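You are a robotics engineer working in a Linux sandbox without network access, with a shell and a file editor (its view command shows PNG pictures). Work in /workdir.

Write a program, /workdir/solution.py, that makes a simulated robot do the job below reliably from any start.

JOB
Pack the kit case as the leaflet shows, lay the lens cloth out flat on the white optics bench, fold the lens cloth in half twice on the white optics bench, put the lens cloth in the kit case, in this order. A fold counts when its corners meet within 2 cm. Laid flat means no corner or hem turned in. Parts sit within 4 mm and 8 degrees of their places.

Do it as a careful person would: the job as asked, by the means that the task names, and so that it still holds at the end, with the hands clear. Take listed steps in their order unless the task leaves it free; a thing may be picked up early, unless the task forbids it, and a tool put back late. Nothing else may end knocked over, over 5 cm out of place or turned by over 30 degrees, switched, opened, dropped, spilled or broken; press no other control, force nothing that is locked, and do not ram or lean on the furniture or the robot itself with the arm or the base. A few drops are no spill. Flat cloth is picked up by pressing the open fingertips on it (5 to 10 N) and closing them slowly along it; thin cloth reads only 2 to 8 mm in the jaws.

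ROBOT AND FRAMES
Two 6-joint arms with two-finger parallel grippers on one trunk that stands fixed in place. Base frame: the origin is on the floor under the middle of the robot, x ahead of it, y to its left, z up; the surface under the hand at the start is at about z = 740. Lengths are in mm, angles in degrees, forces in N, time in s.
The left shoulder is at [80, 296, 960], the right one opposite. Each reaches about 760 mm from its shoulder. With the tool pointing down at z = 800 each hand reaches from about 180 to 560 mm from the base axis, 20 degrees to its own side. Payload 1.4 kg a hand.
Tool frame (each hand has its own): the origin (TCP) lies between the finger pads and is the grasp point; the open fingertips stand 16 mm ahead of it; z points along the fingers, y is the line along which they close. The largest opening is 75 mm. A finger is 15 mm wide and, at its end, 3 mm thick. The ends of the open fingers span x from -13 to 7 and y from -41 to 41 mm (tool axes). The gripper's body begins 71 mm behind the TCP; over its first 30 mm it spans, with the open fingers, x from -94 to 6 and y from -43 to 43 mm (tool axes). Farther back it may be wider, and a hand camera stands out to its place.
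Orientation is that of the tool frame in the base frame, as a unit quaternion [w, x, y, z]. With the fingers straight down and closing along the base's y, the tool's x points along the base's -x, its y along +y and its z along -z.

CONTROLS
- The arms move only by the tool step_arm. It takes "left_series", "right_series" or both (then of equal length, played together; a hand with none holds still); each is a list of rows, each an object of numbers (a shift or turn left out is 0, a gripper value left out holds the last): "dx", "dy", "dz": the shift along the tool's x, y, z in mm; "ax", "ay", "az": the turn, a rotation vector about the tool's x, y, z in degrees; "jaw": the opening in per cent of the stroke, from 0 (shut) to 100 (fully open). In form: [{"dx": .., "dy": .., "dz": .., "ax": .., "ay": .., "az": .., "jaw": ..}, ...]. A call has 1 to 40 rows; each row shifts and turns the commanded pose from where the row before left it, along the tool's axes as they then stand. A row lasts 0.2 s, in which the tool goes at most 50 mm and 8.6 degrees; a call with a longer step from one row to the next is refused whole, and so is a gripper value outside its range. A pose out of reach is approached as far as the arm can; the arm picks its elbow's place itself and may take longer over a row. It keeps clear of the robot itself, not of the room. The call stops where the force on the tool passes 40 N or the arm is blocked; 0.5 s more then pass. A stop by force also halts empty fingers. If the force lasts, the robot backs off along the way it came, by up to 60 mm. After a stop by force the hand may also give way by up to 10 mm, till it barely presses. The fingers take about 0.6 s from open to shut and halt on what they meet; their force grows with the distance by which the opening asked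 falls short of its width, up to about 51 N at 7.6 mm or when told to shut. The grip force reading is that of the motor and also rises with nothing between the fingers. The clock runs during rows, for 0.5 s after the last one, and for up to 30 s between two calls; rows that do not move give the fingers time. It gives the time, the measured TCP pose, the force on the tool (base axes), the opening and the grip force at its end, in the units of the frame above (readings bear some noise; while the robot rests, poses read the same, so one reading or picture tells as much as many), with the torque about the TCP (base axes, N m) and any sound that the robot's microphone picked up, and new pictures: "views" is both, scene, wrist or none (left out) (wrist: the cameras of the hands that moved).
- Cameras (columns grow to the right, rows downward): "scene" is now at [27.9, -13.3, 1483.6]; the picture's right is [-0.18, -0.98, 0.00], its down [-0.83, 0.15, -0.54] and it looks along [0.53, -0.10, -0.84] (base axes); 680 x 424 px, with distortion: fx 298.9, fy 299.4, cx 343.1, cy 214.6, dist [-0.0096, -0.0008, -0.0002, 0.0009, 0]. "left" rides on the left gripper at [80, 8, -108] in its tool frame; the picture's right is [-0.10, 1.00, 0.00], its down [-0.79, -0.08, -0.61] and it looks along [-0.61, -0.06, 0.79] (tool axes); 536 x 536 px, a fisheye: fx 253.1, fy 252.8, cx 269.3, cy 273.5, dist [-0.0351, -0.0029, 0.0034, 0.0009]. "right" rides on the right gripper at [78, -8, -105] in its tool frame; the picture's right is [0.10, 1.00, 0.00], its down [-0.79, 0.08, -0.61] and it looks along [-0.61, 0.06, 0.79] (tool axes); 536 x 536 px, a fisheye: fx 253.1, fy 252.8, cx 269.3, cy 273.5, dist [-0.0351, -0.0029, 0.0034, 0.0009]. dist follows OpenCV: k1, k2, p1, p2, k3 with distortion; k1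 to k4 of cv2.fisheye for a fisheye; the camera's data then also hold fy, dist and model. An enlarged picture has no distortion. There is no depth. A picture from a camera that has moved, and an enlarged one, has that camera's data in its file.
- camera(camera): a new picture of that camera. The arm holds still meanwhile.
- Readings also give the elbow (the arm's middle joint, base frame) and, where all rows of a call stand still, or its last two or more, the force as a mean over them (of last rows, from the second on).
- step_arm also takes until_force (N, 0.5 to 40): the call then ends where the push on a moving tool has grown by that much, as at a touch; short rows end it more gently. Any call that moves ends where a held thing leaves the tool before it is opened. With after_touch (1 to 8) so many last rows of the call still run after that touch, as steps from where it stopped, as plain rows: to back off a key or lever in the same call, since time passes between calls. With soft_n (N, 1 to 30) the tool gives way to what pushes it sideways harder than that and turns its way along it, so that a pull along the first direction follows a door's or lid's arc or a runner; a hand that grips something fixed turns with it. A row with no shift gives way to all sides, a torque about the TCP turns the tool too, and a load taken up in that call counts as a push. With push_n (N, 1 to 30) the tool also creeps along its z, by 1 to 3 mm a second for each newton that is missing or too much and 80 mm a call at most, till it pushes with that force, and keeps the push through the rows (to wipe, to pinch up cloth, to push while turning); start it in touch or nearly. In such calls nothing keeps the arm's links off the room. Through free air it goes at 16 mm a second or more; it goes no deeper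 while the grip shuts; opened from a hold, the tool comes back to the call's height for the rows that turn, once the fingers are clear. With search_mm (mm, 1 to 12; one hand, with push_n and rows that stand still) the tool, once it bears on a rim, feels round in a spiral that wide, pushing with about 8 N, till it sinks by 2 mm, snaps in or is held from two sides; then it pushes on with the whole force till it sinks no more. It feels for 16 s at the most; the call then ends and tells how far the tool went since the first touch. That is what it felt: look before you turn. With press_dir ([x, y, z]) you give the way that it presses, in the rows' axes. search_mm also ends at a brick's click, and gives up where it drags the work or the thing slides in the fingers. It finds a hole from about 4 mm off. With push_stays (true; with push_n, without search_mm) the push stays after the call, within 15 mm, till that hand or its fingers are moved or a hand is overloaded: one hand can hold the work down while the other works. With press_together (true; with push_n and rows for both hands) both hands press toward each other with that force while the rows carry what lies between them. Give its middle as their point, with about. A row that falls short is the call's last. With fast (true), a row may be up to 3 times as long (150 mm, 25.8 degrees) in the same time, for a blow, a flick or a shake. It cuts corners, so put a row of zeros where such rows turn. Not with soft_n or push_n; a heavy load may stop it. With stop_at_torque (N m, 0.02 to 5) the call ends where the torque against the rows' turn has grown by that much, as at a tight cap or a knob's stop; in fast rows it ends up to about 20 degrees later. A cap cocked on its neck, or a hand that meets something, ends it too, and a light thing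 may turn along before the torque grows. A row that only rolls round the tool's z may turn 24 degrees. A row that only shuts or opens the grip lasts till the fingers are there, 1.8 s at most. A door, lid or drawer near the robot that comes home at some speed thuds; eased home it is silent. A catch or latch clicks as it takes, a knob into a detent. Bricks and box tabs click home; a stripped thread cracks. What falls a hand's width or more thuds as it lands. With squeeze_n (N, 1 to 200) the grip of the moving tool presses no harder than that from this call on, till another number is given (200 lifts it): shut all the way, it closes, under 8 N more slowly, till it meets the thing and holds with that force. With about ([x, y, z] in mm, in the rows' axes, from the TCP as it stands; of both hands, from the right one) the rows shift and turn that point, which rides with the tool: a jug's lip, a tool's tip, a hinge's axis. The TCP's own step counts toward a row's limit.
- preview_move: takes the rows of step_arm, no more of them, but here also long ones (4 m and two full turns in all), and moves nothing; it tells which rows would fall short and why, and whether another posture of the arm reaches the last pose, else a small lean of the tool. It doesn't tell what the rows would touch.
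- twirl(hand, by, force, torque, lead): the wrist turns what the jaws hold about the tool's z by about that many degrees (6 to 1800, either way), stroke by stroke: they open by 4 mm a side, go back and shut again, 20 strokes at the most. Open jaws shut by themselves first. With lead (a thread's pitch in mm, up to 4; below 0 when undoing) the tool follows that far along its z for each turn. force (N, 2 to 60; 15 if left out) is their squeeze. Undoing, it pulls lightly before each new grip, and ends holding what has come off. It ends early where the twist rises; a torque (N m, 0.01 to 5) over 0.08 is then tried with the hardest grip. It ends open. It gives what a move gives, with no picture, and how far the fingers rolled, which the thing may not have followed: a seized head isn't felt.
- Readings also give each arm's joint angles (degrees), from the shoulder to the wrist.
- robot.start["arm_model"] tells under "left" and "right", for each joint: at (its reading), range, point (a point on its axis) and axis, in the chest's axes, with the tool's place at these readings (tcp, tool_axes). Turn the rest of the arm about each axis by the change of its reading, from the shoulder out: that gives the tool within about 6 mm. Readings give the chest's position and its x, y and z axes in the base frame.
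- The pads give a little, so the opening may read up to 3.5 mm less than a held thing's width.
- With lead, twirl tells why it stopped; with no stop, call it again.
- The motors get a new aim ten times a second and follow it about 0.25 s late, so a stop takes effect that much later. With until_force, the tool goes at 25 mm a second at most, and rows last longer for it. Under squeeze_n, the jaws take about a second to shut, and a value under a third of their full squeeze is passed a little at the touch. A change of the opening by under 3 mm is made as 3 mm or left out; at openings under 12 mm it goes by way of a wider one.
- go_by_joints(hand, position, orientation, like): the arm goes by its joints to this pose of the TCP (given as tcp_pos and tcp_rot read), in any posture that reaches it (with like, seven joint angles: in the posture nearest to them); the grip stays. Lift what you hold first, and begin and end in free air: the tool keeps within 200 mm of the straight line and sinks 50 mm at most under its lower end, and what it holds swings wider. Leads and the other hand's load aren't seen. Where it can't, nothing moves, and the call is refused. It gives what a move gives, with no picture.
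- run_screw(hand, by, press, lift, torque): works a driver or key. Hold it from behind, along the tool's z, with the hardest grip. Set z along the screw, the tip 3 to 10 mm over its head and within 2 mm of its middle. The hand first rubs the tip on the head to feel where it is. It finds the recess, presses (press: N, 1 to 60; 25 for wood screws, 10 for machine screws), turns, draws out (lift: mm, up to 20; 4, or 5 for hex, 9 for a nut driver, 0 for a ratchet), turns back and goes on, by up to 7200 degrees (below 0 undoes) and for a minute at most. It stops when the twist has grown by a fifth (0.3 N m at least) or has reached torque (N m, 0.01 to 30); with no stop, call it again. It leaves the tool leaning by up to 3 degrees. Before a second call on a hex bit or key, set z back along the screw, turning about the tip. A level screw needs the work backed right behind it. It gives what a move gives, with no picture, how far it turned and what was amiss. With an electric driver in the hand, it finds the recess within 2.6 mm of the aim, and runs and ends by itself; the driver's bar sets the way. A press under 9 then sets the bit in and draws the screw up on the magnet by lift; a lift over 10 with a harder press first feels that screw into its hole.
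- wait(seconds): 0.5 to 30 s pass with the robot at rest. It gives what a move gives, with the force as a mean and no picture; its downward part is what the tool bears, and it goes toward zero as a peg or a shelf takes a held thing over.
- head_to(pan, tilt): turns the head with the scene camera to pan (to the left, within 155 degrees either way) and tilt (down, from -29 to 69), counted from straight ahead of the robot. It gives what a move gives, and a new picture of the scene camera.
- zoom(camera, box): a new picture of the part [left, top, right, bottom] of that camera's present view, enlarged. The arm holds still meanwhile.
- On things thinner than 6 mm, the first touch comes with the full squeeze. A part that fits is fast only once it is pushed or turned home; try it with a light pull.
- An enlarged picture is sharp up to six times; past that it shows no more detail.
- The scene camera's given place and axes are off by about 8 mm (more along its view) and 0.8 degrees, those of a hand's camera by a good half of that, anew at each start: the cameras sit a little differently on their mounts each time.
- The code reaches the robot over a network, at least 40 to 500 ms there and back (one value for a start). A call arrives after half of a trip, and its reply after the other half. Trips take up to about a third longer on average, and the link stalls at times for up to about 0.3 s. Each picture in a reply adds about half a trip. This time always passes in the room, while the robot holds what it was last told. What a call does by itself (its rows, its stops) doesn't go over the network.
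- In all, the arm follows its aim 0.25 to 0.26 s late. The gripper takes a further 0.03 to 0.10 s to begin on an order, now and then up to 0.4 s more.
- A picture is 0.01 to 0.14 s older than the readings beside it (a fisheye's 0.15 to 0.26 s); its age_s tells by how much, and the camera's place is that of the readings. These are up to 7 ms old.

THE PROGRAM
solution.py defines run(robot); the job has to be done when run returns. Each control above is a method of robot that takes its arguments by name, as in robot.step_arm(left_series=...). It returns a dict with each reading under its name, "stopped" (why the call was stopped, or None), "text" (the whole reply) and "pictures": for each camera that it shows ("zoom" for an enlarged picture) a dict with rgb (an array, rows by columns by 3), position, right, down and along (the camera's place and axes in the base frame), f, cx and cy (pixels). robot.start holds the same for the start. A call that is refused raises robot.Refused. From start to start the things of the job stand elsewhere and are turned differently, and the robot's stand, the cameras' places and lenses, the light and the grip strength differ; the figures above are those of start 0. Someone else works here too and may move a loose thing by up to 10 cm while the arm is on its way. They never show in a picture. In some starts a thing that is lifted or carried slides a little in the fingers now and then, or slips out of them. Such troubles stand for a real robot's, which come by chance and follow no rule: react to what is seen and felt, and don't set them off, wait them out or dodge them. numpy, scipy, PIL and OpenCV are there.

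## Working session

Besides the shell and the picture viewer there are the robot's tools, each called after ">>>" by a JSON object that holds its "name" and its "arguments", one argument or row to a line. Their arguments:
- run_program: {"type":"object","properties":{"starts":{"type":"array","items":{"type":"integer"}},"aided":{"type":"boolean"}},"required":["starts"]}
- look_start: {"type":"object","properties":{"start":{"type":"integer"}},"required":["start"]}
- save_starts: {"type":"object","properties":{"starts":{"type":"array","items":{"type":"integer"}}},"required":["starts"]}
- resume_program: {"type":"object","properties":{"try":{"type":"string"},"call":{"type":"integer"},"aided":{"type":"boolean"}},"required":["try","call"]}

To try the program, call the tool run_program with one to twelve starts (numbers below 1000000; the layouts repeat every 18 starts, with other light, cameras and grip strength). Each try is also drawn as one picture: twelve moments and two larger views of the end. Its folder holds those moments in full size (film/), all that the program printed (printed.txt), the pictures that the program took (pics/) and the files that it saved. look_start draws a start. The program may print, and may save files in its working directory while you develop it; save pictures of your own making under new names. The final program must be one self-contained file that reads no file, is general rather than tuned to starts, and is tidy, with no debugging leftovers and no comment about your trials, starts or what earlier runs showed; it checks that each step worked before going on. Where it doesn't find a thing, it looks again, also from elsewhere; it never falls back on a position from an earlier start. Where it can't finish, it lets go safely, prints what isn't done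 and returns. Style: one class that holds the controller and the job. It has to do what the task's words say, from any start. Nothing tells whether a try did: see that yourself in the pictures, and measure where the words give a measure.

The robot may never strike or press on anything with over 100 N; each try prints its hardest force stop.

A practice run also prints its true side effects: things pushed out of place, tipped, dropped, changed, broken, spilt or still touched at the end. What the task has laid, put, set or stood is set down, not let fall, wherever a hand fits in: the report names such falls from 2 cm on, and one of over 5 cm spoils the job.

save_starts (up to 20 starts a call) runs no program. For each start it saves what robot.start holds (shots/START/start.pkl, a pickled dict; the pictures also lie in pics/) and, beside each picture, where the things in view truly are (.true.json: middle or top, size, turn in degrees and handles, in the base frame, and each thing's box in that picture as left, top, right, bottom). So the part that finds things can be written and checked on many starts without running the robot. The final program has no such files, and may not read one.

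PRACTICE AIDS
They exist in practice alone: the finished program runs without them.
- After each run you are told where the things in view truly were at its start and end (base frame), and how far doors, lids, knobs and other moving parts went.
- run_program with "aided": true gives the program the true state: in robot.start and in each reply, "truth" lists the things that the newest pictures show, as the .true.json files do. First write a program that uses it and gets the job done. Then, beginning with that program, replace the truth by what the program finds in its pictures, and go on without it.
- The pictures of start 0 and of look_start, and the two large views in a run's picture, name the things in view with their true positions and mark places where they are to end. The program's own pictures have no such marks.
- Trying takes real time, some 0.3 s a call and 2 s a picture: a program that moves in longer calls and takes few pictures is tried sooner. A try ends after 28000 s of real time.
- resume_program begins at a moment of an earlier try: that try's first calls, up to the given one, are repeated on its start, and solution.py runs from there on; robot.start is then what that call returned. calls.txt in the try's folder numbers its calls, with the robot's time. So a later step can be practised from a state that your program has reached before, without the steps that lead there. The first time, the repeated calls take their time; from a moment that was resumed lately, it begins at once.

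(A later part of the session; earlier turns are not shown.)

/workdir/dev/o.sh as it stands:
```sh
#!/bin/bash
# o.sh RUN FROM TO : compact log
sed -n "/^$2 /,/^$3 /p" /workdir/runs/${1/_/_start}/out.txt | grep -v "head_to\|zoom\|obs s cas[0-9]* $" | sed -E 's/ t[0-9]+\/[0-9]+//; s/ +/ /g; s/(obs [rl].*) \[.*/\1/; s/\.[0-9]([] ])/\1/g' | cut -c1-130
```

```bash
cd /workdir && cat dev/rows.py; cat dev/flap.py | head -30; cat exp/dev.py | cut -c1-220; dev/o.sh 148_100 150 215 | grep -vE "^ ?obs" | head -70
```

```text
import sys,glob,cv2,numpy as np
# rows.py width cols run:first:last ... (square-ish crops)
w=int(sys.argv[1]); cols=int(sys.argv[2]); tiles=[]
for a in sys.argv[3:]:
    r,*s=a.split(':'); fs=sorted(glob.glob('/workdir/runs/%s/c[0-9]*.png'%r.replace('_','_start')))
    if s: fs=fs[int(s[0] or 0):int(s[1]) if len(s)>1 and s[1] else None]
    for i,f in enumerate(fs):
        im=cv2.resize(cv2.imread(f),(w,w*424//680),interpolation=cv2.INTER_AREA)
        if i==0: cv2.putText(im,'s'+r.split('_')[1],(2,im.shape[0]-5),0,.6,(0,0,255),2)
        tiles.append(im)
    while len(tiles)%cols: tiles.append(tiles[-1]*0)
cv2.imwrite('/workdir/dev/m.png',np.vstack([np.hstack(tiles[i:i+cols]) for i in range(0,len(tiles),cols)]))
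import sys,pickle,glob,re
exec(''.join(open(f).read() for f in sorted(glob.glob('/workdir/src/[0-9]*.py'))))
np.set_printoptions(precision=0,suppress=True)
def load(run,n,L={}):
    if run not in L: L.clear(); L[run]=pickle.load(open('/workdir/runs/%s/log.pkl'%run,'rb'))
    l=L[run]; k=KitPacker.__new__(KitPacker); k.__dict__.update(pickle.loads(l[n]['state']))
    k.reply=next(e['r'] for e in l[n::-1] if 'left_tcp_pos' in e['r'])
    return k,l[n]
def top(k,v,at,sc=4,size=(400,400),marks=True):
    H,W=size; u=k.project(v,grid(at[0]-(np.arange(H)-H/2)/sc,at[1]-(np.arange(W)-W/2)/sc,742)).astype(np.float32)
    im=cv2.remap(v['rgb'][...,::-1].copy(),u[...,0],u[...,1],cv2.INTER_CUBIC); px=lambda p:(int(W/2-(p[1]-at[1])*sc),int(H/2-(p[0]-at[0])*sc))
    return im,px
def truth(k): return (np.array(k.T['lens cloth']['own_corners'])+(k.place('case')-k.T['kit case']['centre'])*[1,1,0])[k.order]
if __name__=='__main__':
    ims=[]
    for run in sys.argv[1:]:
        t=open('/workdir/runs/%s/out.txt'%run).read().split('\n'); i=[j for j,l in enumerate(t) if 'NOTE sight' in l][0]; n=int(t[i-1].split()[1])
        k,e=load(run,n); v=k.view(e['r'],'scene','zoom'); c=truth(k); im,px=top(k,v,c.mean(0),3)
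        for i,p in enumerate(c): cv2.circle(im,px(k.on_level(v,k.project(v,p),742)),3,[(255,0,0),(0,255,0),(255,255,0),(255,0,255)][i],-1)
        cv2.putText(im,run,(5,20),0,.6,(255,0,0),2); ims.append(im)
    while len(ims)%4: ims.append(ims[0]*0)
    cv2.imwrite('/workdir/dev/m.png',np.vstack([np.hstack(ims[i:i+4]) for i in range(0,len(ims),4)]))


import pickle, time, traceback
np.set_printoptions(precision=1, suppress=True, linewidth=200)
_LOG = open('out.txt', 'w')
def say(*a):
    _LOG.write(' '.join(('%.2f' % x if isinstance(x, float) else str(x)) for x in a) + '\n'); _LOG.flush()
TN = {'case': 'kit case', 'camera': 'vision camera', 'lens': 'camera lens', 'dust cap': 'dust cap', 'lens cap': 'lens cap'}
class Dev(KitPacker):
    def __init__(s, robot):
        s.log = []; s.T = {}; s.npic = 0; s.t0 = time.time()
        s.note('start', {}, robot.start)
        if 'scene' not in robot.start.get('pictures', {}): robot.start.setdefault('pictures', {})['scene'] = {}
        super().__init__(robot)
    def note(s, name, args, r):
        for t in r.get('truth') or []:
            if 'centre' in t or 'bench' in t['name']: s.T[t['name']] = t
        s.log.append(dict(name=name, args=args, r=r))
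    def state(s): return pickle.dumps({k: v for k, v in s.__dict__.items() if k not in ('robot', 'log', 'reply', 'scene')} | {'scene': {k: v for k, v in s.scene.items() if k not in ('hsv', 'shades', 'rgb')}})
    def call(s, control, **a):
        s.log[-1]['state'] = s.state()
        r = super().call(control, **a); s.note(control, a, r)
        n = len(s.log) - 1
        if control == 'step_arm':
            for h in SIDE:
                if h + '_series' in a:
                    p = s.pose(h); z = p[:3, 2]
                    say(n, 't%.0f/%.0f' % (r['t'], time.time() - s.t0), h[0], p[:3, 3], 'yaw %.0f tilt %.0f' % (heading(p[:3, 1]) - 90, np.degrees(np.arccos(-z[2]))), 'F', np.array(r[h + '_contact_force']).round().astype
                        ' '.join('%s=%s' % (k[:5], v) for k, v in a.items() if 'series' not in k and k not in ('press_dir', 'views')), 'REACH' * any('out of reach' in k for k in r), (r['stopped'] or '')[:60], r.get('hear
        else: say(n, control, a)
        return r
    def errors(s, names):
        return {n: (apply(s.pose(n), UP * HEIGHT[n] / 2) - s.T[TN[n]]['centre']).round(1).tolist() for n in names if n in s.things and TN[n] in s.T}
    def observe(s, view, names=None, starts=0):
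        h = view['camera']; a = s.pose(h) if h in SIDE else None
        o = super().observe(view, names, starts)
        say('    obs', h[0], ' '.join('%s%d' % (k.replace('dust cap', 'Y').replace('lens cap', 'R')[:3], 100 * v) for k, v in o.items()), np.r_[gap(a, s.pose(h))] if h in SIDE else '')
        return o
    def resume(s, run, n):
        L = pickle.load(open('/workdir/runs/%s/log.pkl' % run, 'rb')); st = pickle.loads(L[n]['state']); st.pop('t0'); st.pop('npic')
        s.log = [dict(name='pad', r={})] * n + s.log
        s.__dict__.update(st); s.turning=0; s.handled|=globals().get('HANDLED',set()); s.front_edge=globals().get('EDGE',s.front_edge); s.scene['rgb'] = np.zeros((424, 680, 3), np.uint8)
    def save(s):
        s.log[-1]['state'] = s.state(); pickle.dump(s.log, open('log.pkl', 'wb'))
def run(robot):
    k = Dev(robot)
    try: main(k)
    except Exception: say(traceback.format_exc()); print('EXC')
    finally: k.save()
def _cl(s, tag='', at=None, half=230):
    at = np.array([420, 60, 740.]) if at is None else np.array(at, float)
    v = s.close_up(at + box((-half, half), (-half, half), (0,))); t = s.T['lens cloth']; s.npic += 1
    im = v['rgb'][..., ::-1].copy(); cv2.putText(im, '%d %s' % (len(s.log) - 1, tag), (5, 22), 0, .8, (255, 0, 0), 2); cv2.imwrite('c%02d.png' % s.npic, im)
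    c = np.array(t['own_corners']) + (s.place('case') - s.T['kit case']['centre']) * [1, 1, 0]
    say('CLOTH', len(s.log) - 1, tag, c.round().astype(int).tolist(), t['lies_open'], t['top_z'], 'sides', length(c - np.roll(c, -1, 0)).round(), {k: v for k, v in t.items() if k not in ('name', 'centre', 'corners', 'top
    return c
Dev.cl = _cl
def _w(s, hand, tag='', half=65):
    c = s.project(s.view(s.robot.start, hand) if 0 else s.picture(hand), s.tip(hand)).astype(int).tolist() if 0 else [265 if hand == 'left' else 273, 265]
    v = s.view(s.call('zoom', camera=hand, box=[c[0] - half, c[1] - half, c[0] + half, c[1] + half]), hand, 'zoom'); s.npic += 1
    im = cv2.resize(v['rgb'][..., ::-1], (680, 680))[128:552].copy(); cv2.putText(im, '%d %s' % (len(s.log) - 1, tag), (5, 42), 0, 1.2, (255, 0, 0), 2); cv2.imwrite('c%02d.png' % s.npic, im)
Dev.w = _w
def _wf(s, v, tag=''):
    im = cv2.resize(v['rgb'][..., ::-1], (680, 680))[20:444].copy(); s.npic += 1; cv2.putText(im, '%d %s' % (len(s.log) - 1, tag), (5, 42), 0, 1.2, (255, 120, 0), 2); cv2.imwrite('c%02d.png' % s.npic, im)
Dev.wf = _wf
def _top(s, tag, at, half=170):
    c = s.cl(tag, at, half); v = s.view(s.log[-1]['r'], 'scene', 'zoom'); sc = 212 / half
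    P = grid(at[0] - (np.arange(424) - 212) / sc, at[1] - (np.arange(680) - 340) / sc, 744); u = s.project(v, P).astype(np.float32)
    im = cv2.remap(v['rgb'][..., ::-1].copy(), u[..., 0], u[..., 1], cv2.INTER_CUBIC)
    for i, p in enumerate(c): cv2.circle(im, (int(340 - (p[1] - at[1]) * sc), int(212 - (p[0] - at[0]) * sc)), 3, [(255, 0, 0), (0, 255, 0), (255, 255, 0), (255, 0, 255)][i], -1)
    cv2.putText(im, '%d %s' % (len(s.log) - 1, tag), (5, 22), 0, .8, (255, 0, 0), 2); cv2.imwrite('c%02d.png' % s.npic, im); return c
Dev.top = _top
def variant(*options):
    n = int(open('/tmp/variant').read()); open('/tmp/variant', 'w').write(str(n + 1)); say('NOTE variant', options[n]); return options[n]
def _look(s, hands=tuple(SIDE)):
    v = KitPacker.look_at_cloth(s, hands); t = s.T.get('lens cloth'); P = s.hem(v)[0]; s.npic += 1
    at = (P.min(0) + P.max(0)) / 2; sc = min(424 / (np.ptp(P[:, 0]) + 50), 680 / (np.ptp(P[:, 1]) + 50))
    u = s.project(v, grid(at[0] - (np.arange(424) - 212) / sc, at[1] - (np.arange(680) - 340) / sc, 742)).astype(np.float32)
    im = cv2.remap(v['rgb'][..., ::-1].copy(), u[..., 0], u[..., 1], cv2.INTER_CUBIC); px = lambda p: (int(340 - (p[1] - at[1]) * sc), int(212 - (p[0] - at[0]) * sc))
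    for c in s.corners(v): cv2.line(im, px(c.tip + 4 * toward(c.out)), px(c.tip + 14 * toward(c.out)), (0, 0, 0), 2); cv2.putText(im, '%.0f' % c.flaw, px(c.tip + 18 * toward(c.out)), 0, .7, (0, 0, 0), 2)
    note = ''
    if t:
        c = np.array(t['own_corners']) + (s.place('case') - s.T['kit case']['centre']) * [1, 1, 0]
        for i, p in enumerate(c): cv2.circle(im, px(p), 5, [(255, 0, 0), (0, 255, 0), (255, 255, 0), (255, 0, 255)][i], -1)
        note = 'open %.2f sides %s z %s' % (t['lies_open'], length(c - np.roll(c, -1, 0)).round().astype(int), (c[:, 2] - 740).astype(int))
    sh = s.sheet(v) if len(hands) == 2 else None
    if sh: m = s.measure(v, sh); note += ' seen %s %.0f %s' % (m[0].round().astype(int), m[1], np.round([c.flaw for c in sh]).astype(int))
    say('CLOTH', len(s.log) - 1, note, 'x %.0f..%.0f' % (P[:, 0].min(), P[:, 0].max()))
    cv2.putText(im, '%d' % (len(s.log) - 1), (50, 26), 0, 1, (255, 0, 0), 2); cv2.imwrite('c%02d.png' % s.npic, im); return v
Dev.look_at_cloth = _look
def _pinch(s, grasps, *a):
    r = KitPacker.pinch(s, grasps, *a)
    say('NOTE pinch', len(s.log) - 1, *['%s %s yaw %.0f tilt %.0f op %.1f' % (h[0], s.tip(h).round().astype(int), s.yaw(h), np.degrees(np.arccos(-s.pose(h)[2, 2])), s.opening(h)) for h in grasps]); return r
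Dev.pinch = _pinch
def _auto(s):
    """resume: finds the run and call by the robot's time and pose"""
    import glob, os
    r0 = s.robot.start
    for run in open('/tmp/resume_from').read().split():
        L = pickle.load(open('/workdir/runs/%s/log.pkl' % run, 'rb'))
        n = [i for i, e in enumerate(L) if 'state' in e and abs(e['r'].get('t', -9) - r0['t']) < 0.3 and e['r'].get('left_tcp_pos', r0['left_tcp_pos']) == r0['left_tcp_pos']]
        if n: return s.resume(run, n[-1])
def _snap(s, tag=''):
    if s.scene['rgb'].max() == 0 or abs(heading(s.scene['along'])) > 20: s.face([450, 60, 740])
    v = s.view(s.call('zoom', camera='scene', box=[150, 60, 590, 334]), 'scene', 'zoom'); s.npic += 1; t = s.T['lens cloth']
    im = v['rgb'][..., ::-1].copy(); cv2.putText(im, '%d %s' % (len(s.log) - 1, tag), (50, 26), 0, 1, (255, 0, 0), 2); cv2.imwrite('c%02d.png' % s.npic, im)
    say('CLOTH', len(s.log) - 1, tag, (np.array(t['own_corners']) + (s.place('case') - s.T['kit case']['centre']) * [1, 1, 0]).round().astype(int).tolist())
Dev.snap = _snap
def film(*names):
    for name in names:
        def f(s, *a, _f=getattr(Dev, name), _n=name, **k):
            r = _f(s, *a, **k); keep = s.reply; s.snap(_n); s.reply = keep; return r
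        setattr(Dev, name, f)
def print(*a): say('SETBACK' if a[0] == 'Setback:' else 'NOTE', *a)
def _cf2(s, v, sh, a): r = KitPacker.is_folded(s, v, sh, a); say('NOTE folds', 2 if r else 0 if s.is_spread(v, sh) else None); return r
Dev.is_folded = _cf2
def limit(n):
    def call(s, control, _c=Dev.call, **a):
        if len(s.log) > n: raise SystemError('enough')
        return _c(s, control, **a)
    Dev.call = call
def stepwise(parts=(0,4,8,20)):
    def play(s, steps, openings, _p=Dev.play, **o):
        if 'squeeze_n' not in o: return _p(s, steps, openings, **o)
        for a,b in zip(parts,parts[1:]):
            for h in steps: s.w(h,'row%d'%a,60)
            r=_p(s,{h:v[a:b] for h,v in steps.items()},openings[a:b],**o)
        for h in steps: s.w(h,'op%.1f'%r[h+'_opening'],60)
        return r
    Dev.play=play
def flat_run(k, *cases, calls=75):
    run, n, *rest = variant(*cases); k.resume('065_start%d' % run if isinstance(run, int) else run, n); limit(n + calls)
    for d in rest: globals().update(d)
    k.put_cloth_away()
def layers(k,tag=''):
    c=np.array(k.T['lens cloth']['own_corners']); c=c[getattr(k,'order',np.argsort(-c[:,2]))]
    out=heading(c.mean(0)-k.T['lens cloth']['centre']) if tag!='lead' else 225; d=(c-c[3])[:3]@turn((out-225)*UP); I=lambda v:' '.join('%d'%x for x in v.round())
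    say('FOLD' if tag!='lead' else 'TURN',len(k.log)-1,tag,I(c[3,:2]),'| x',I(d[:,0]),'| y',I(d[:,1]),'| z',I(d[:,2]),'| pair %.0f max %.0f'%(length(c[0]-c[1]),length(c[:,None]-c).max()))
def _fold(s,sh):
    if 'lens cloth' in s.T:
        c=np.array(s.T['lens cloth']['own_corners']); far,left=((c-c.mean(0))[:,:2]>0).T
        try: s.order=[np.flatnonzero(m)[0] for m in (far&left,~far&left,~far&~left,far&~left)]; say('NOTE fold',len(s.log)-1,'z',c[s.order,2]-740)
        except IndexError: pass
    KitPacker.fold(s,sh)
Dev.fold=_fold
def _turn(s):
    if 'lens cloth' in s.T and hasattr(s,'order'):
        c=np.array(s.T['lens cloth']['own_corners'])[s.order]; say('FOLD1',len(s.log)-1,'inner-outer L',c[1]-c[0],'R',c[2]-c[3],'hem-edge %.0f'%(c[3,0]-s.front_edge))
    s.turning=1
    try: KitPacker.turn_over(s)
    finally: s.turning=0
Dev.turn_over=_turn
def _lead(s,*a,**k):
    KitPacker.lead(s,*a,**k)
    if getattr(s,'turning',0) and 'lens cloth' in s.T: layers(s,'lead')
Dev.lead=_lead
def _look2(s,*a,_f=Dev.look_at_cloth):
    v=_f(s,*a)
    if hasattr(s,'order') and 'lens cloth' in s.T and not getattr(s,'turning',0) and s.T['lens cloth']['lies_open']<.35: layers(s)
    return v
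Dev.look_at_cloth=_look2
def _sight(s,v,cs,r):
    o=KitPacker.sight(s,v,cs,r); say('NOTE sight',*['MISS' if a is b else '%s %.0f f%.0f'%((a.tip-b.tip)[:2].round(),wrap(a.out-b.out),a.flaw) for a,b in zip(o,cs)]); return o
Dev.sight=_sight
def _gather(s,grasps,poses,span,*a):
    say('NOTE land',*['%s %s'%(h[0],(s.tip(h)-apply(poses[h],TIP)).round(1)) for h in poses]); return KitPacker.gather(s,grasps,poses,span,*a)
Dev.gather=_gather

for _n in ('slant','slide','stow','spread'):
    def _f(s,*a,_o=getattr(Dev,_n),_n=_n): say('STEP',len(s.log)-1,_n); return _o(s,*a)
    setattr(Dev,_n,_f)

def _bg(s,v,name,g):
    Dev.observe,o=KitPacker.observe,Dev.observe; t=time.time(); r=KitPacker.best_guess(s,v,name,g); Dev.observe=o
    b=s.belief(); s.restore(r[1]); say('GUESS',len(s.log)-1,name,'%.2f'%r[0],s.errors([name]).get(name),'axis',s.pose(name)[:3,2].round(2),s.things[name][0],'%.0fs'%(time.time()-t)); s.restore(b); return r
Dev.best_guess=_bg
150 l [384 395 815] yaw -0 tilt 5 F [-1 -2 1] op 1 
CLOTH 152 open 0.32 sides [ 83 137 59 93] z [26 1 1 1] x 297..481
153 r [471 139 815] yaw 61 tilt 34 F [2 2 1] op 48 
154 r [471 139 788. ] yaw 61 tilt 34 F [ 3 3 -1] op 48 
155 r [471 141 759. ] yaw 61 tilt 33 F [-2 -2 0] op 48 
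NOTE land r [1 0 1]
156 r [472 138 756] yaw 61 tilt 33 F [-1 1 9] op 48 
157 r [457 150 761] yaw 61 tilt 34 F [0 0 0] op 2 squee=200 
NOTE pinch 157 r [462 159 748] yaw 61 tilt 34 op 2.5
158 l [383. 394 861] yaw -0 tilt 5 F [ 0 -1 -1] op 1 
158 r [456 147 805] yaw 61 tilt 34 F [-3 -4 0] op 2 
159 l [ 330 211 1065] yaw -77 tilt 27 F [0 0 0] op 1 
159 r [ 336 -45 1063] yaw 80 tilt 36 F [0 1 0] op 2 
160 l [ 330 217 1069] yaw -78 tilt 28 F [ 1 -1 0] op 1 
160 r [ 335 -52. 1067] yaw 81 tilt 37 F [0 2 0] op 2 
161 l [216 213 971] yaw -80 tilt 15 F [ 0 0 -1] op 1 
161 r [221 -45 971] yaw 81 tilt 13 F [0 1 0] op 2 
162 l [541 214 798] yaw -71 tilt 7 F [-4 0 -1] op 1 
162 r [540 -46 799] yaw 71 tilt 19 F [-5 -2 -1] op 2 
163 l [541 216 799] yaw -70 tilt 7 F [-1 1 0] op 35 
163 r [541 -47 800] yaw 71 tilt 18 F [ 0 -1 0] op 36 
164 l [541 215. 864] yaw -71 tilt 7 F [-2 0 0] op 35 
164 r [541 -46 869] yaw 71 tilt 21 F [5 2 0] op 36 
165 l [248 518 977] yaw 29 tilt 3 F [0 0 0] op 35 
165 r [ 252 -520 976] yaw -30 tilt 6 F [-1 2 -1] op 36 
CLOTH 167 open 0.50 sides [176 179 50 292] z [1 1 1 5] seen [182 287 128 291] 8 [5 3 2 0] x 401..587
NOTE folds None
STEP 167 spread
168 l [518 -26 821] yaw -58 tilt 17 F [1 0 0] op 39 
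169 l [514 -22 783] yaw -58 tilt 15 F [0 1 0] op 39 
170 l [514 -24 761. ] yaw -58 tilt 15 F [-1 1 0] op 39 
NOTE land l [ 0 -1. 3. ]
171 l [511 -23 755. ] yaw -58 tilt 15 F [-2 2 7] op 39 
172 l [511 -23 758] yaw -58 tilt 15 F [ 4 -2 0] op 1 squee=200 
NOTE pinch 172 l [514 -27 743] yaw -58 tilt 15 op 1.9
173 l [510 -23 804] yaw -58 tilt 15 F [ 5 -3 0] op 1 
174 l [ 374 -20. 1165] yaw -2 tilt 50 F [ 0 1 -1] op 1 
175 l [386 393 815] yaw -1 tilt 6 F [-1 -1 -1] op 1 
CLOTH 177 open 0.36 sides [140 45 43 167] z [1 2 1 6] x 266..478
SETBACK Setback: no second tip of the cloth was found
178 r [ 252. -520 977] yaw -30 tilt 6 F [-1 1 0] op 40 
179 l [385 393 862] yaw -1 tilt 5 F [ 1 0 -2] op 1 
180 l [ 376 -19 1162] yaw -2 tilt 50 F [ 0 0 -1] op 1 
181 l [385 395 817] yaw -1 tilt 6 F [1 1 1] op 1 
182 l [383 410 793. ] yaw -0 tilt 6 F [0 0 1] op 1 
183 l [382 410 792] yaw -0 tilt 6 F [0 0 1] op 35 
184 l [379 409 859] yaw -0 tilt 6 F [ 1 0 -1] op 35 
185 l [379 409 859] yaw -0 tilt 6 F [0 0 0] op 51 
186 l [376 408 866] yaw -0 tilt 5 F [ 0 0 -1] op 51 
187 l [251 518 978] yaw 30 tilt 3 F [ 0 -2 -1] op 51 
CLOTH 189 open 0.39 sides [111 57 54 158] z [1 1 1 5] seen [237 335 117 118] 35 [ 3 53 7 1] x 275..478
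NOTE folds None
STEP 189 spread
190 l [401 241 812] yaw 34 tilt 0 F [-1 0 1] op 39 
191 l [400 242 781. ] yaw 35 tilt 0 F [0 0 1] op 39 
192 l [402 241 758] yaw 35 tilt 0 F [-1 0 1] op 39 
NOTE land l [0 0 1]
193 l [402. 243 756] yaw 35 tilt 0 F [1 0 7] op 39 
194 l [401 241 758] yaw 35 tilt 0 F [1 0 1] op 2 squee=200 
NOTE pinch 194 l [401 241 742] yaw 35 tilt 0 op 2.2
195 l [398 241 803] yaw 35 tilt 0 F [0 0 0] op 2 
196 l [ 376 -19 1165. ] yaw -2 tilt 50 F [ 0 0 -1] op 2 
197 l [384 396 816] yaw -0 tilt 6 F [-3 0 1] op 2 
CLOTH 199 open 0.35 sides [103 139 46 168] z [30 27 6 1] x 273..517
SETBACK Setback: no second tip of the cloth was found
200 r [ 252 -521 977] yaw -30 tilt 6 F [ 0 0 -1] op 40 
201 l [382. 396 863] yaw 0 tilt 5 F [2 0 1] op 2 
202 l [ 377 -19 1163] yaw -2 tilt 50 F [ 0 0 -1] op 2 
203 l [383 395 814] yaw 0 tilt 5 F [0 0 0] op 2 
204 l [380 410 792] yaw 0 tilt 6 F [2 0 0] op 2 
```

```bash
cd /workdir && python3 dev/rows.py 300 5 148_100 148_90 && grep -E "CLOTH|SETBACK|pinch" runs/148_start100/out.txt | cut -c1-100 | head -40
```

```text
CLOTH 115 open 0.21 sides [ 94 134 182  63] z [ 1  1  1 36] seen [ 77 266  91 251] 34 [11 14 13 22] 
NOTE pinch 120 l [586 338 741] yaw -111 tilt 3 op 2.5
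CLOTH 125 open 0.44 sides [121 248 147 258] z [-2  2 57 11] x 235..462
NOTE pinch 130 r [419 155 746] yaw 54 tilt 25 op 2.2
CLOTH 142 open 0.79 sides [138 291 255 284] z [17  1  1  1] seen [265 291 210 296] 3 [5 2 9 0] x 317
NOTE pinch 147 l [553 -51 747] yaw -27 tilt 27 op 1.9
CLOTH 152 open 0.32 sides [ 83 137  59  93] z [26  1  1  1] x 297..481
NOTE pinch 157 r [462 159 748] yaw 61 tilt 34 op 2.5
CLOTH 167 open 0.50 sides [176 179  50 292] z [1 1 1 5] seen [182 287 128 291] 8 [5 3 2 0] x 401..58
NOTE pinch 172 l [514 -27 743] yaw -58 tilt 15 op 1.9
CLOTH 177 open 0.36 sides [140  45  43 167] z [1 2 1 6] x 266..478
SETBACK Setback: no second tip of the cloth was found
CLOTH 189 open 0.39 sides [111  57  54 158] z [1 1 1 5] seen [237 335 117 118] 35 [ 3 53  7  1] x 27
NOTE pinch 194 l [401 241 742] yaw 35 tilt 0 op 2.2
CLOTH 199 open 0.35 sides [103 139  46 168] z [30 27  6  1] x 273..517
SETBACK Setback: no second tip of the cloth was found
CLOTH 211 open 0.39 sides [186 157 132 134] z [ 1  8 22  2] seen [188 249 161 180] 65 [ 8 33  2  6] 
NOTE pinch 216 l [377 225 743] yaw 15 tilt 1 op 2.2
CLOTH 221 open 0.29 sides [190 102 128  76] z [ 3  1  1 23] x 321..493
SETBACK Setback: no second tip of the cloth was found
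CLOTH 233 open 0.32 sides [186 102 122  73] z [ 5  1  1 21] seen [117 249 104 247] 43 [ 3 19 10  7] 
NOTE pinch 238 l [410 248 743] yaw -19 tilt 1 op 1.9
CLOTH 243 open 0.21 sides [137  86 108 161] z [ 1 29  8  1] x 275..438
SETBACK Setback: no second tip of the cloth was found
CLOTH 255 open 0.29 sides [108  70  85 101] z [ 1 11 11  1] seen [ 90 149 188 228] 34 [15  1  8 18] 
NOTE pinch 260 l [368 247 742] yaw 26 tilt 1 op 4.0
CLOTH 265 open 0.37 sides [262 233 176 139] z [ 9  1  1 29] x 273..507
SETBACK Setback: no second tip of the cloth was found
CLOTH 277 open 0.41 sides [260 230 179 140] z [ 9 11  1  3] seen [107 169 245 241] 28 [ 2  3  4 14] 
NOTE pinch 282 l [393 385 744] yaw 7 tilt 1 op 2.5
CLOTH 287 open 0.37 sides [ 31  94 216 192] z [ 8  1  1 48] x 303..497
SETBACK Setback: no second tip of the cloth was found
CLOTH 299 open 0.39 sides [ 44  79 217 188] z [5 1 1 6] seen [ 87 244 179 279] 29 [ 2  9 15 22] x 30
    self.pinch({hand: grasp}, 14)
  File "solution.py", line 1823, in _pinch
    r = KitPacker.pinch(s, grasps, *a)
  File "solution.py", line 1397, in pinch
```

View /workdir/dev/m.png

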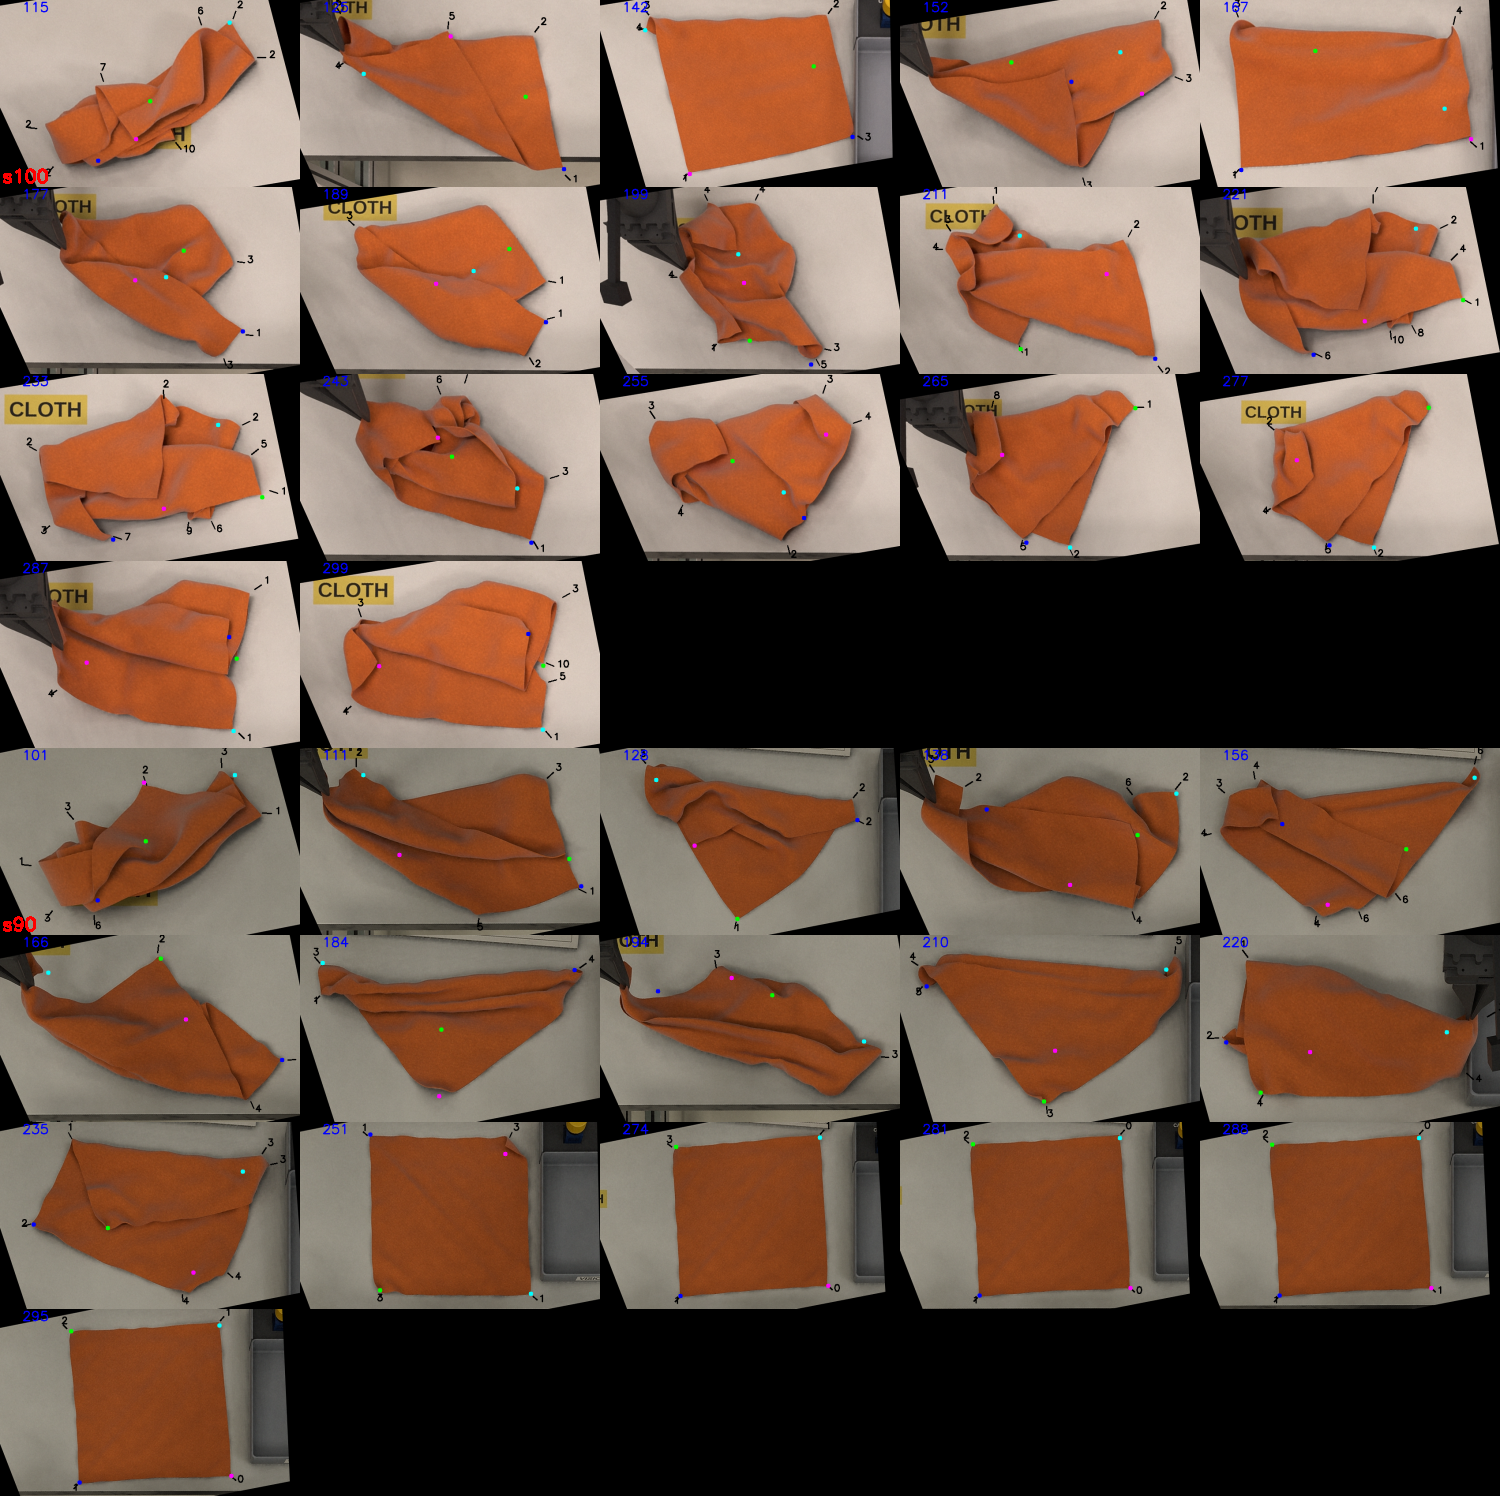

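```bash
cd /workdir && python3 dev/rows.py 250 7 148_97 148_99 148_92 148_94 148_91; ls -d runs/14[0-8]_* | sed 's/.*\///; s/_.*//' | uniq -c | tr '\n' ' '; for d in runs/1[34][0-9]_*; do a=$(grep -m1 -E "^CLOTH" $d/out.txt | awk '{print $2, $4}'); b=$(grep -m1 -B1 "NOTE folds 0" $d/out.txt | head -1| awk '{print $2}'); e=$(grep -E "^CLOTH" $d/out.txt | tail -1 | awk '{print $2}'); if ! grep -q variant $d/out.txt && [ -n "$a" ]; then set -- $a; if [ -n "$b" ]; then echo -n "$((b-$1)) "; else echo -n ">$((e-$1)) "; fi; fi; done
```

```text
     12 140       9 141       1 142       1 143      12 144       1 145      12 146      12 147      12 148 >216 179 >217 >232 >156 >220 >189 >220 >226 >10 67 97 47 48 80 41 68 >170 91 >24 57 42 32 27 56 27 32 25 32 51 89 91 >204 49 >201 66 167 47 42 179 49 58 26 148 >184 173 153 56 41 63 32 >179 67 152 
```

View /workdir/dev/m.png

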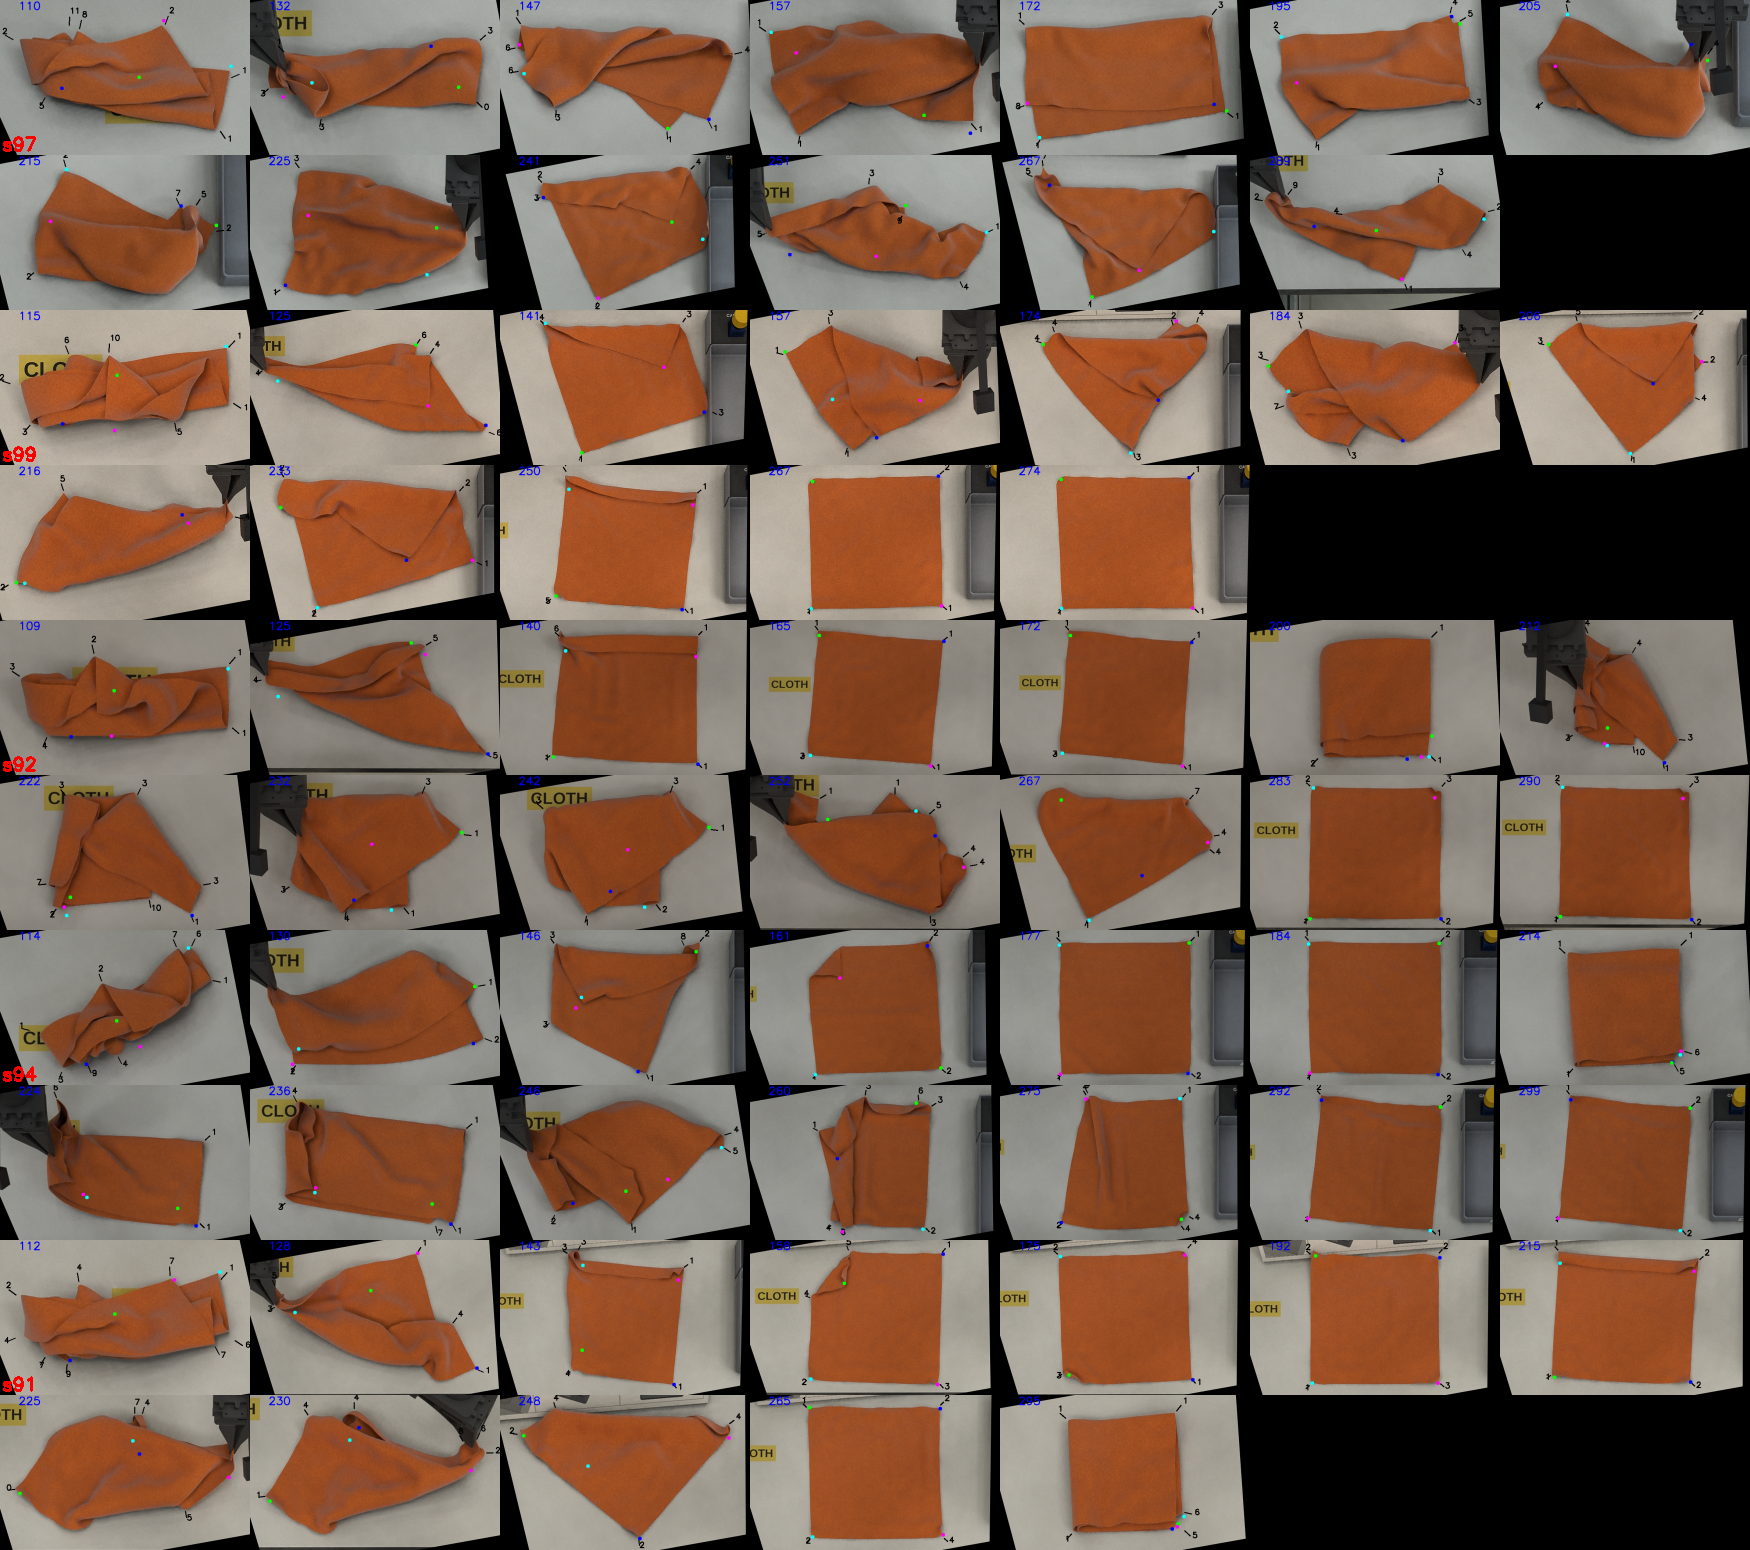

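```bash
cd /workdir; cat dev/slant.py; python3 dev/slant.py 2>&1 | tail -50
```

```text
exec(open('/workdir/dev/flap.py').read().split("if __name")[0])
import os
def shear(k):
    c=np.array(k.T['lens cloth']['own_corners']); far,left=((c-c.mean(0))[:,:2]>0).T
    c=c[[np.flatnonzero(m)[0] for m in (far&left,~far&left,~far&~left,far&~left)]]; lat=unit((c[0]+c[1]-c[2]-c[3])*[1,1,0])
    return np.array([(c[1]-c[0])@lat,(c[2]-c[3])@lat]),c
def seen(k,e):
    P=k.hem(k.view(e['r'],'scene','zoom'))[0]; q=np.array([x.tip for x in k.sheet(k.view(e['r'],'scene','zoom'))]); return (q[1]+q[2]-q[0]-q[3])@unit(q[0]+q[1]-q[2]-q[3])/2
for d in sorted(sum([glob.glob('/workdir/runs/%s*'%a) for a in sys.argv[1:]],[])):
    run=os.path.basename(d); t=open(d+'/out.txt').read()
    for m in re.finditer(r'^STEP (\d+) (slant|smooth).*?^CLOTH (\d+)',t,re.M|re.S):
        n,n2=int(m.group(1)),int(m.group(3))
        if n2-n<5: continue
        k,e=load(run,n+1); a,c0=shear(k); s0=seen(*load(run,n)); k,e=load(run,n2); b,c1=shear(k); s1=seen(k,e)
        T=[np.array([load(run,n+i)[0].tip(h) for h in SIDE]) for i in (2,3)]; u=unit((T[0][0]-T[0][1]))
        print(run[4:],n,m.group(2),a,'->',b,'seen %.0f %.0f'%(s0,s1),'z',T[0][:,2]-740,T[1][:,2]-740,'run',(T[1]-T[0])@u,'cloth',(c1-c0)[[0,2]]@u)
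```

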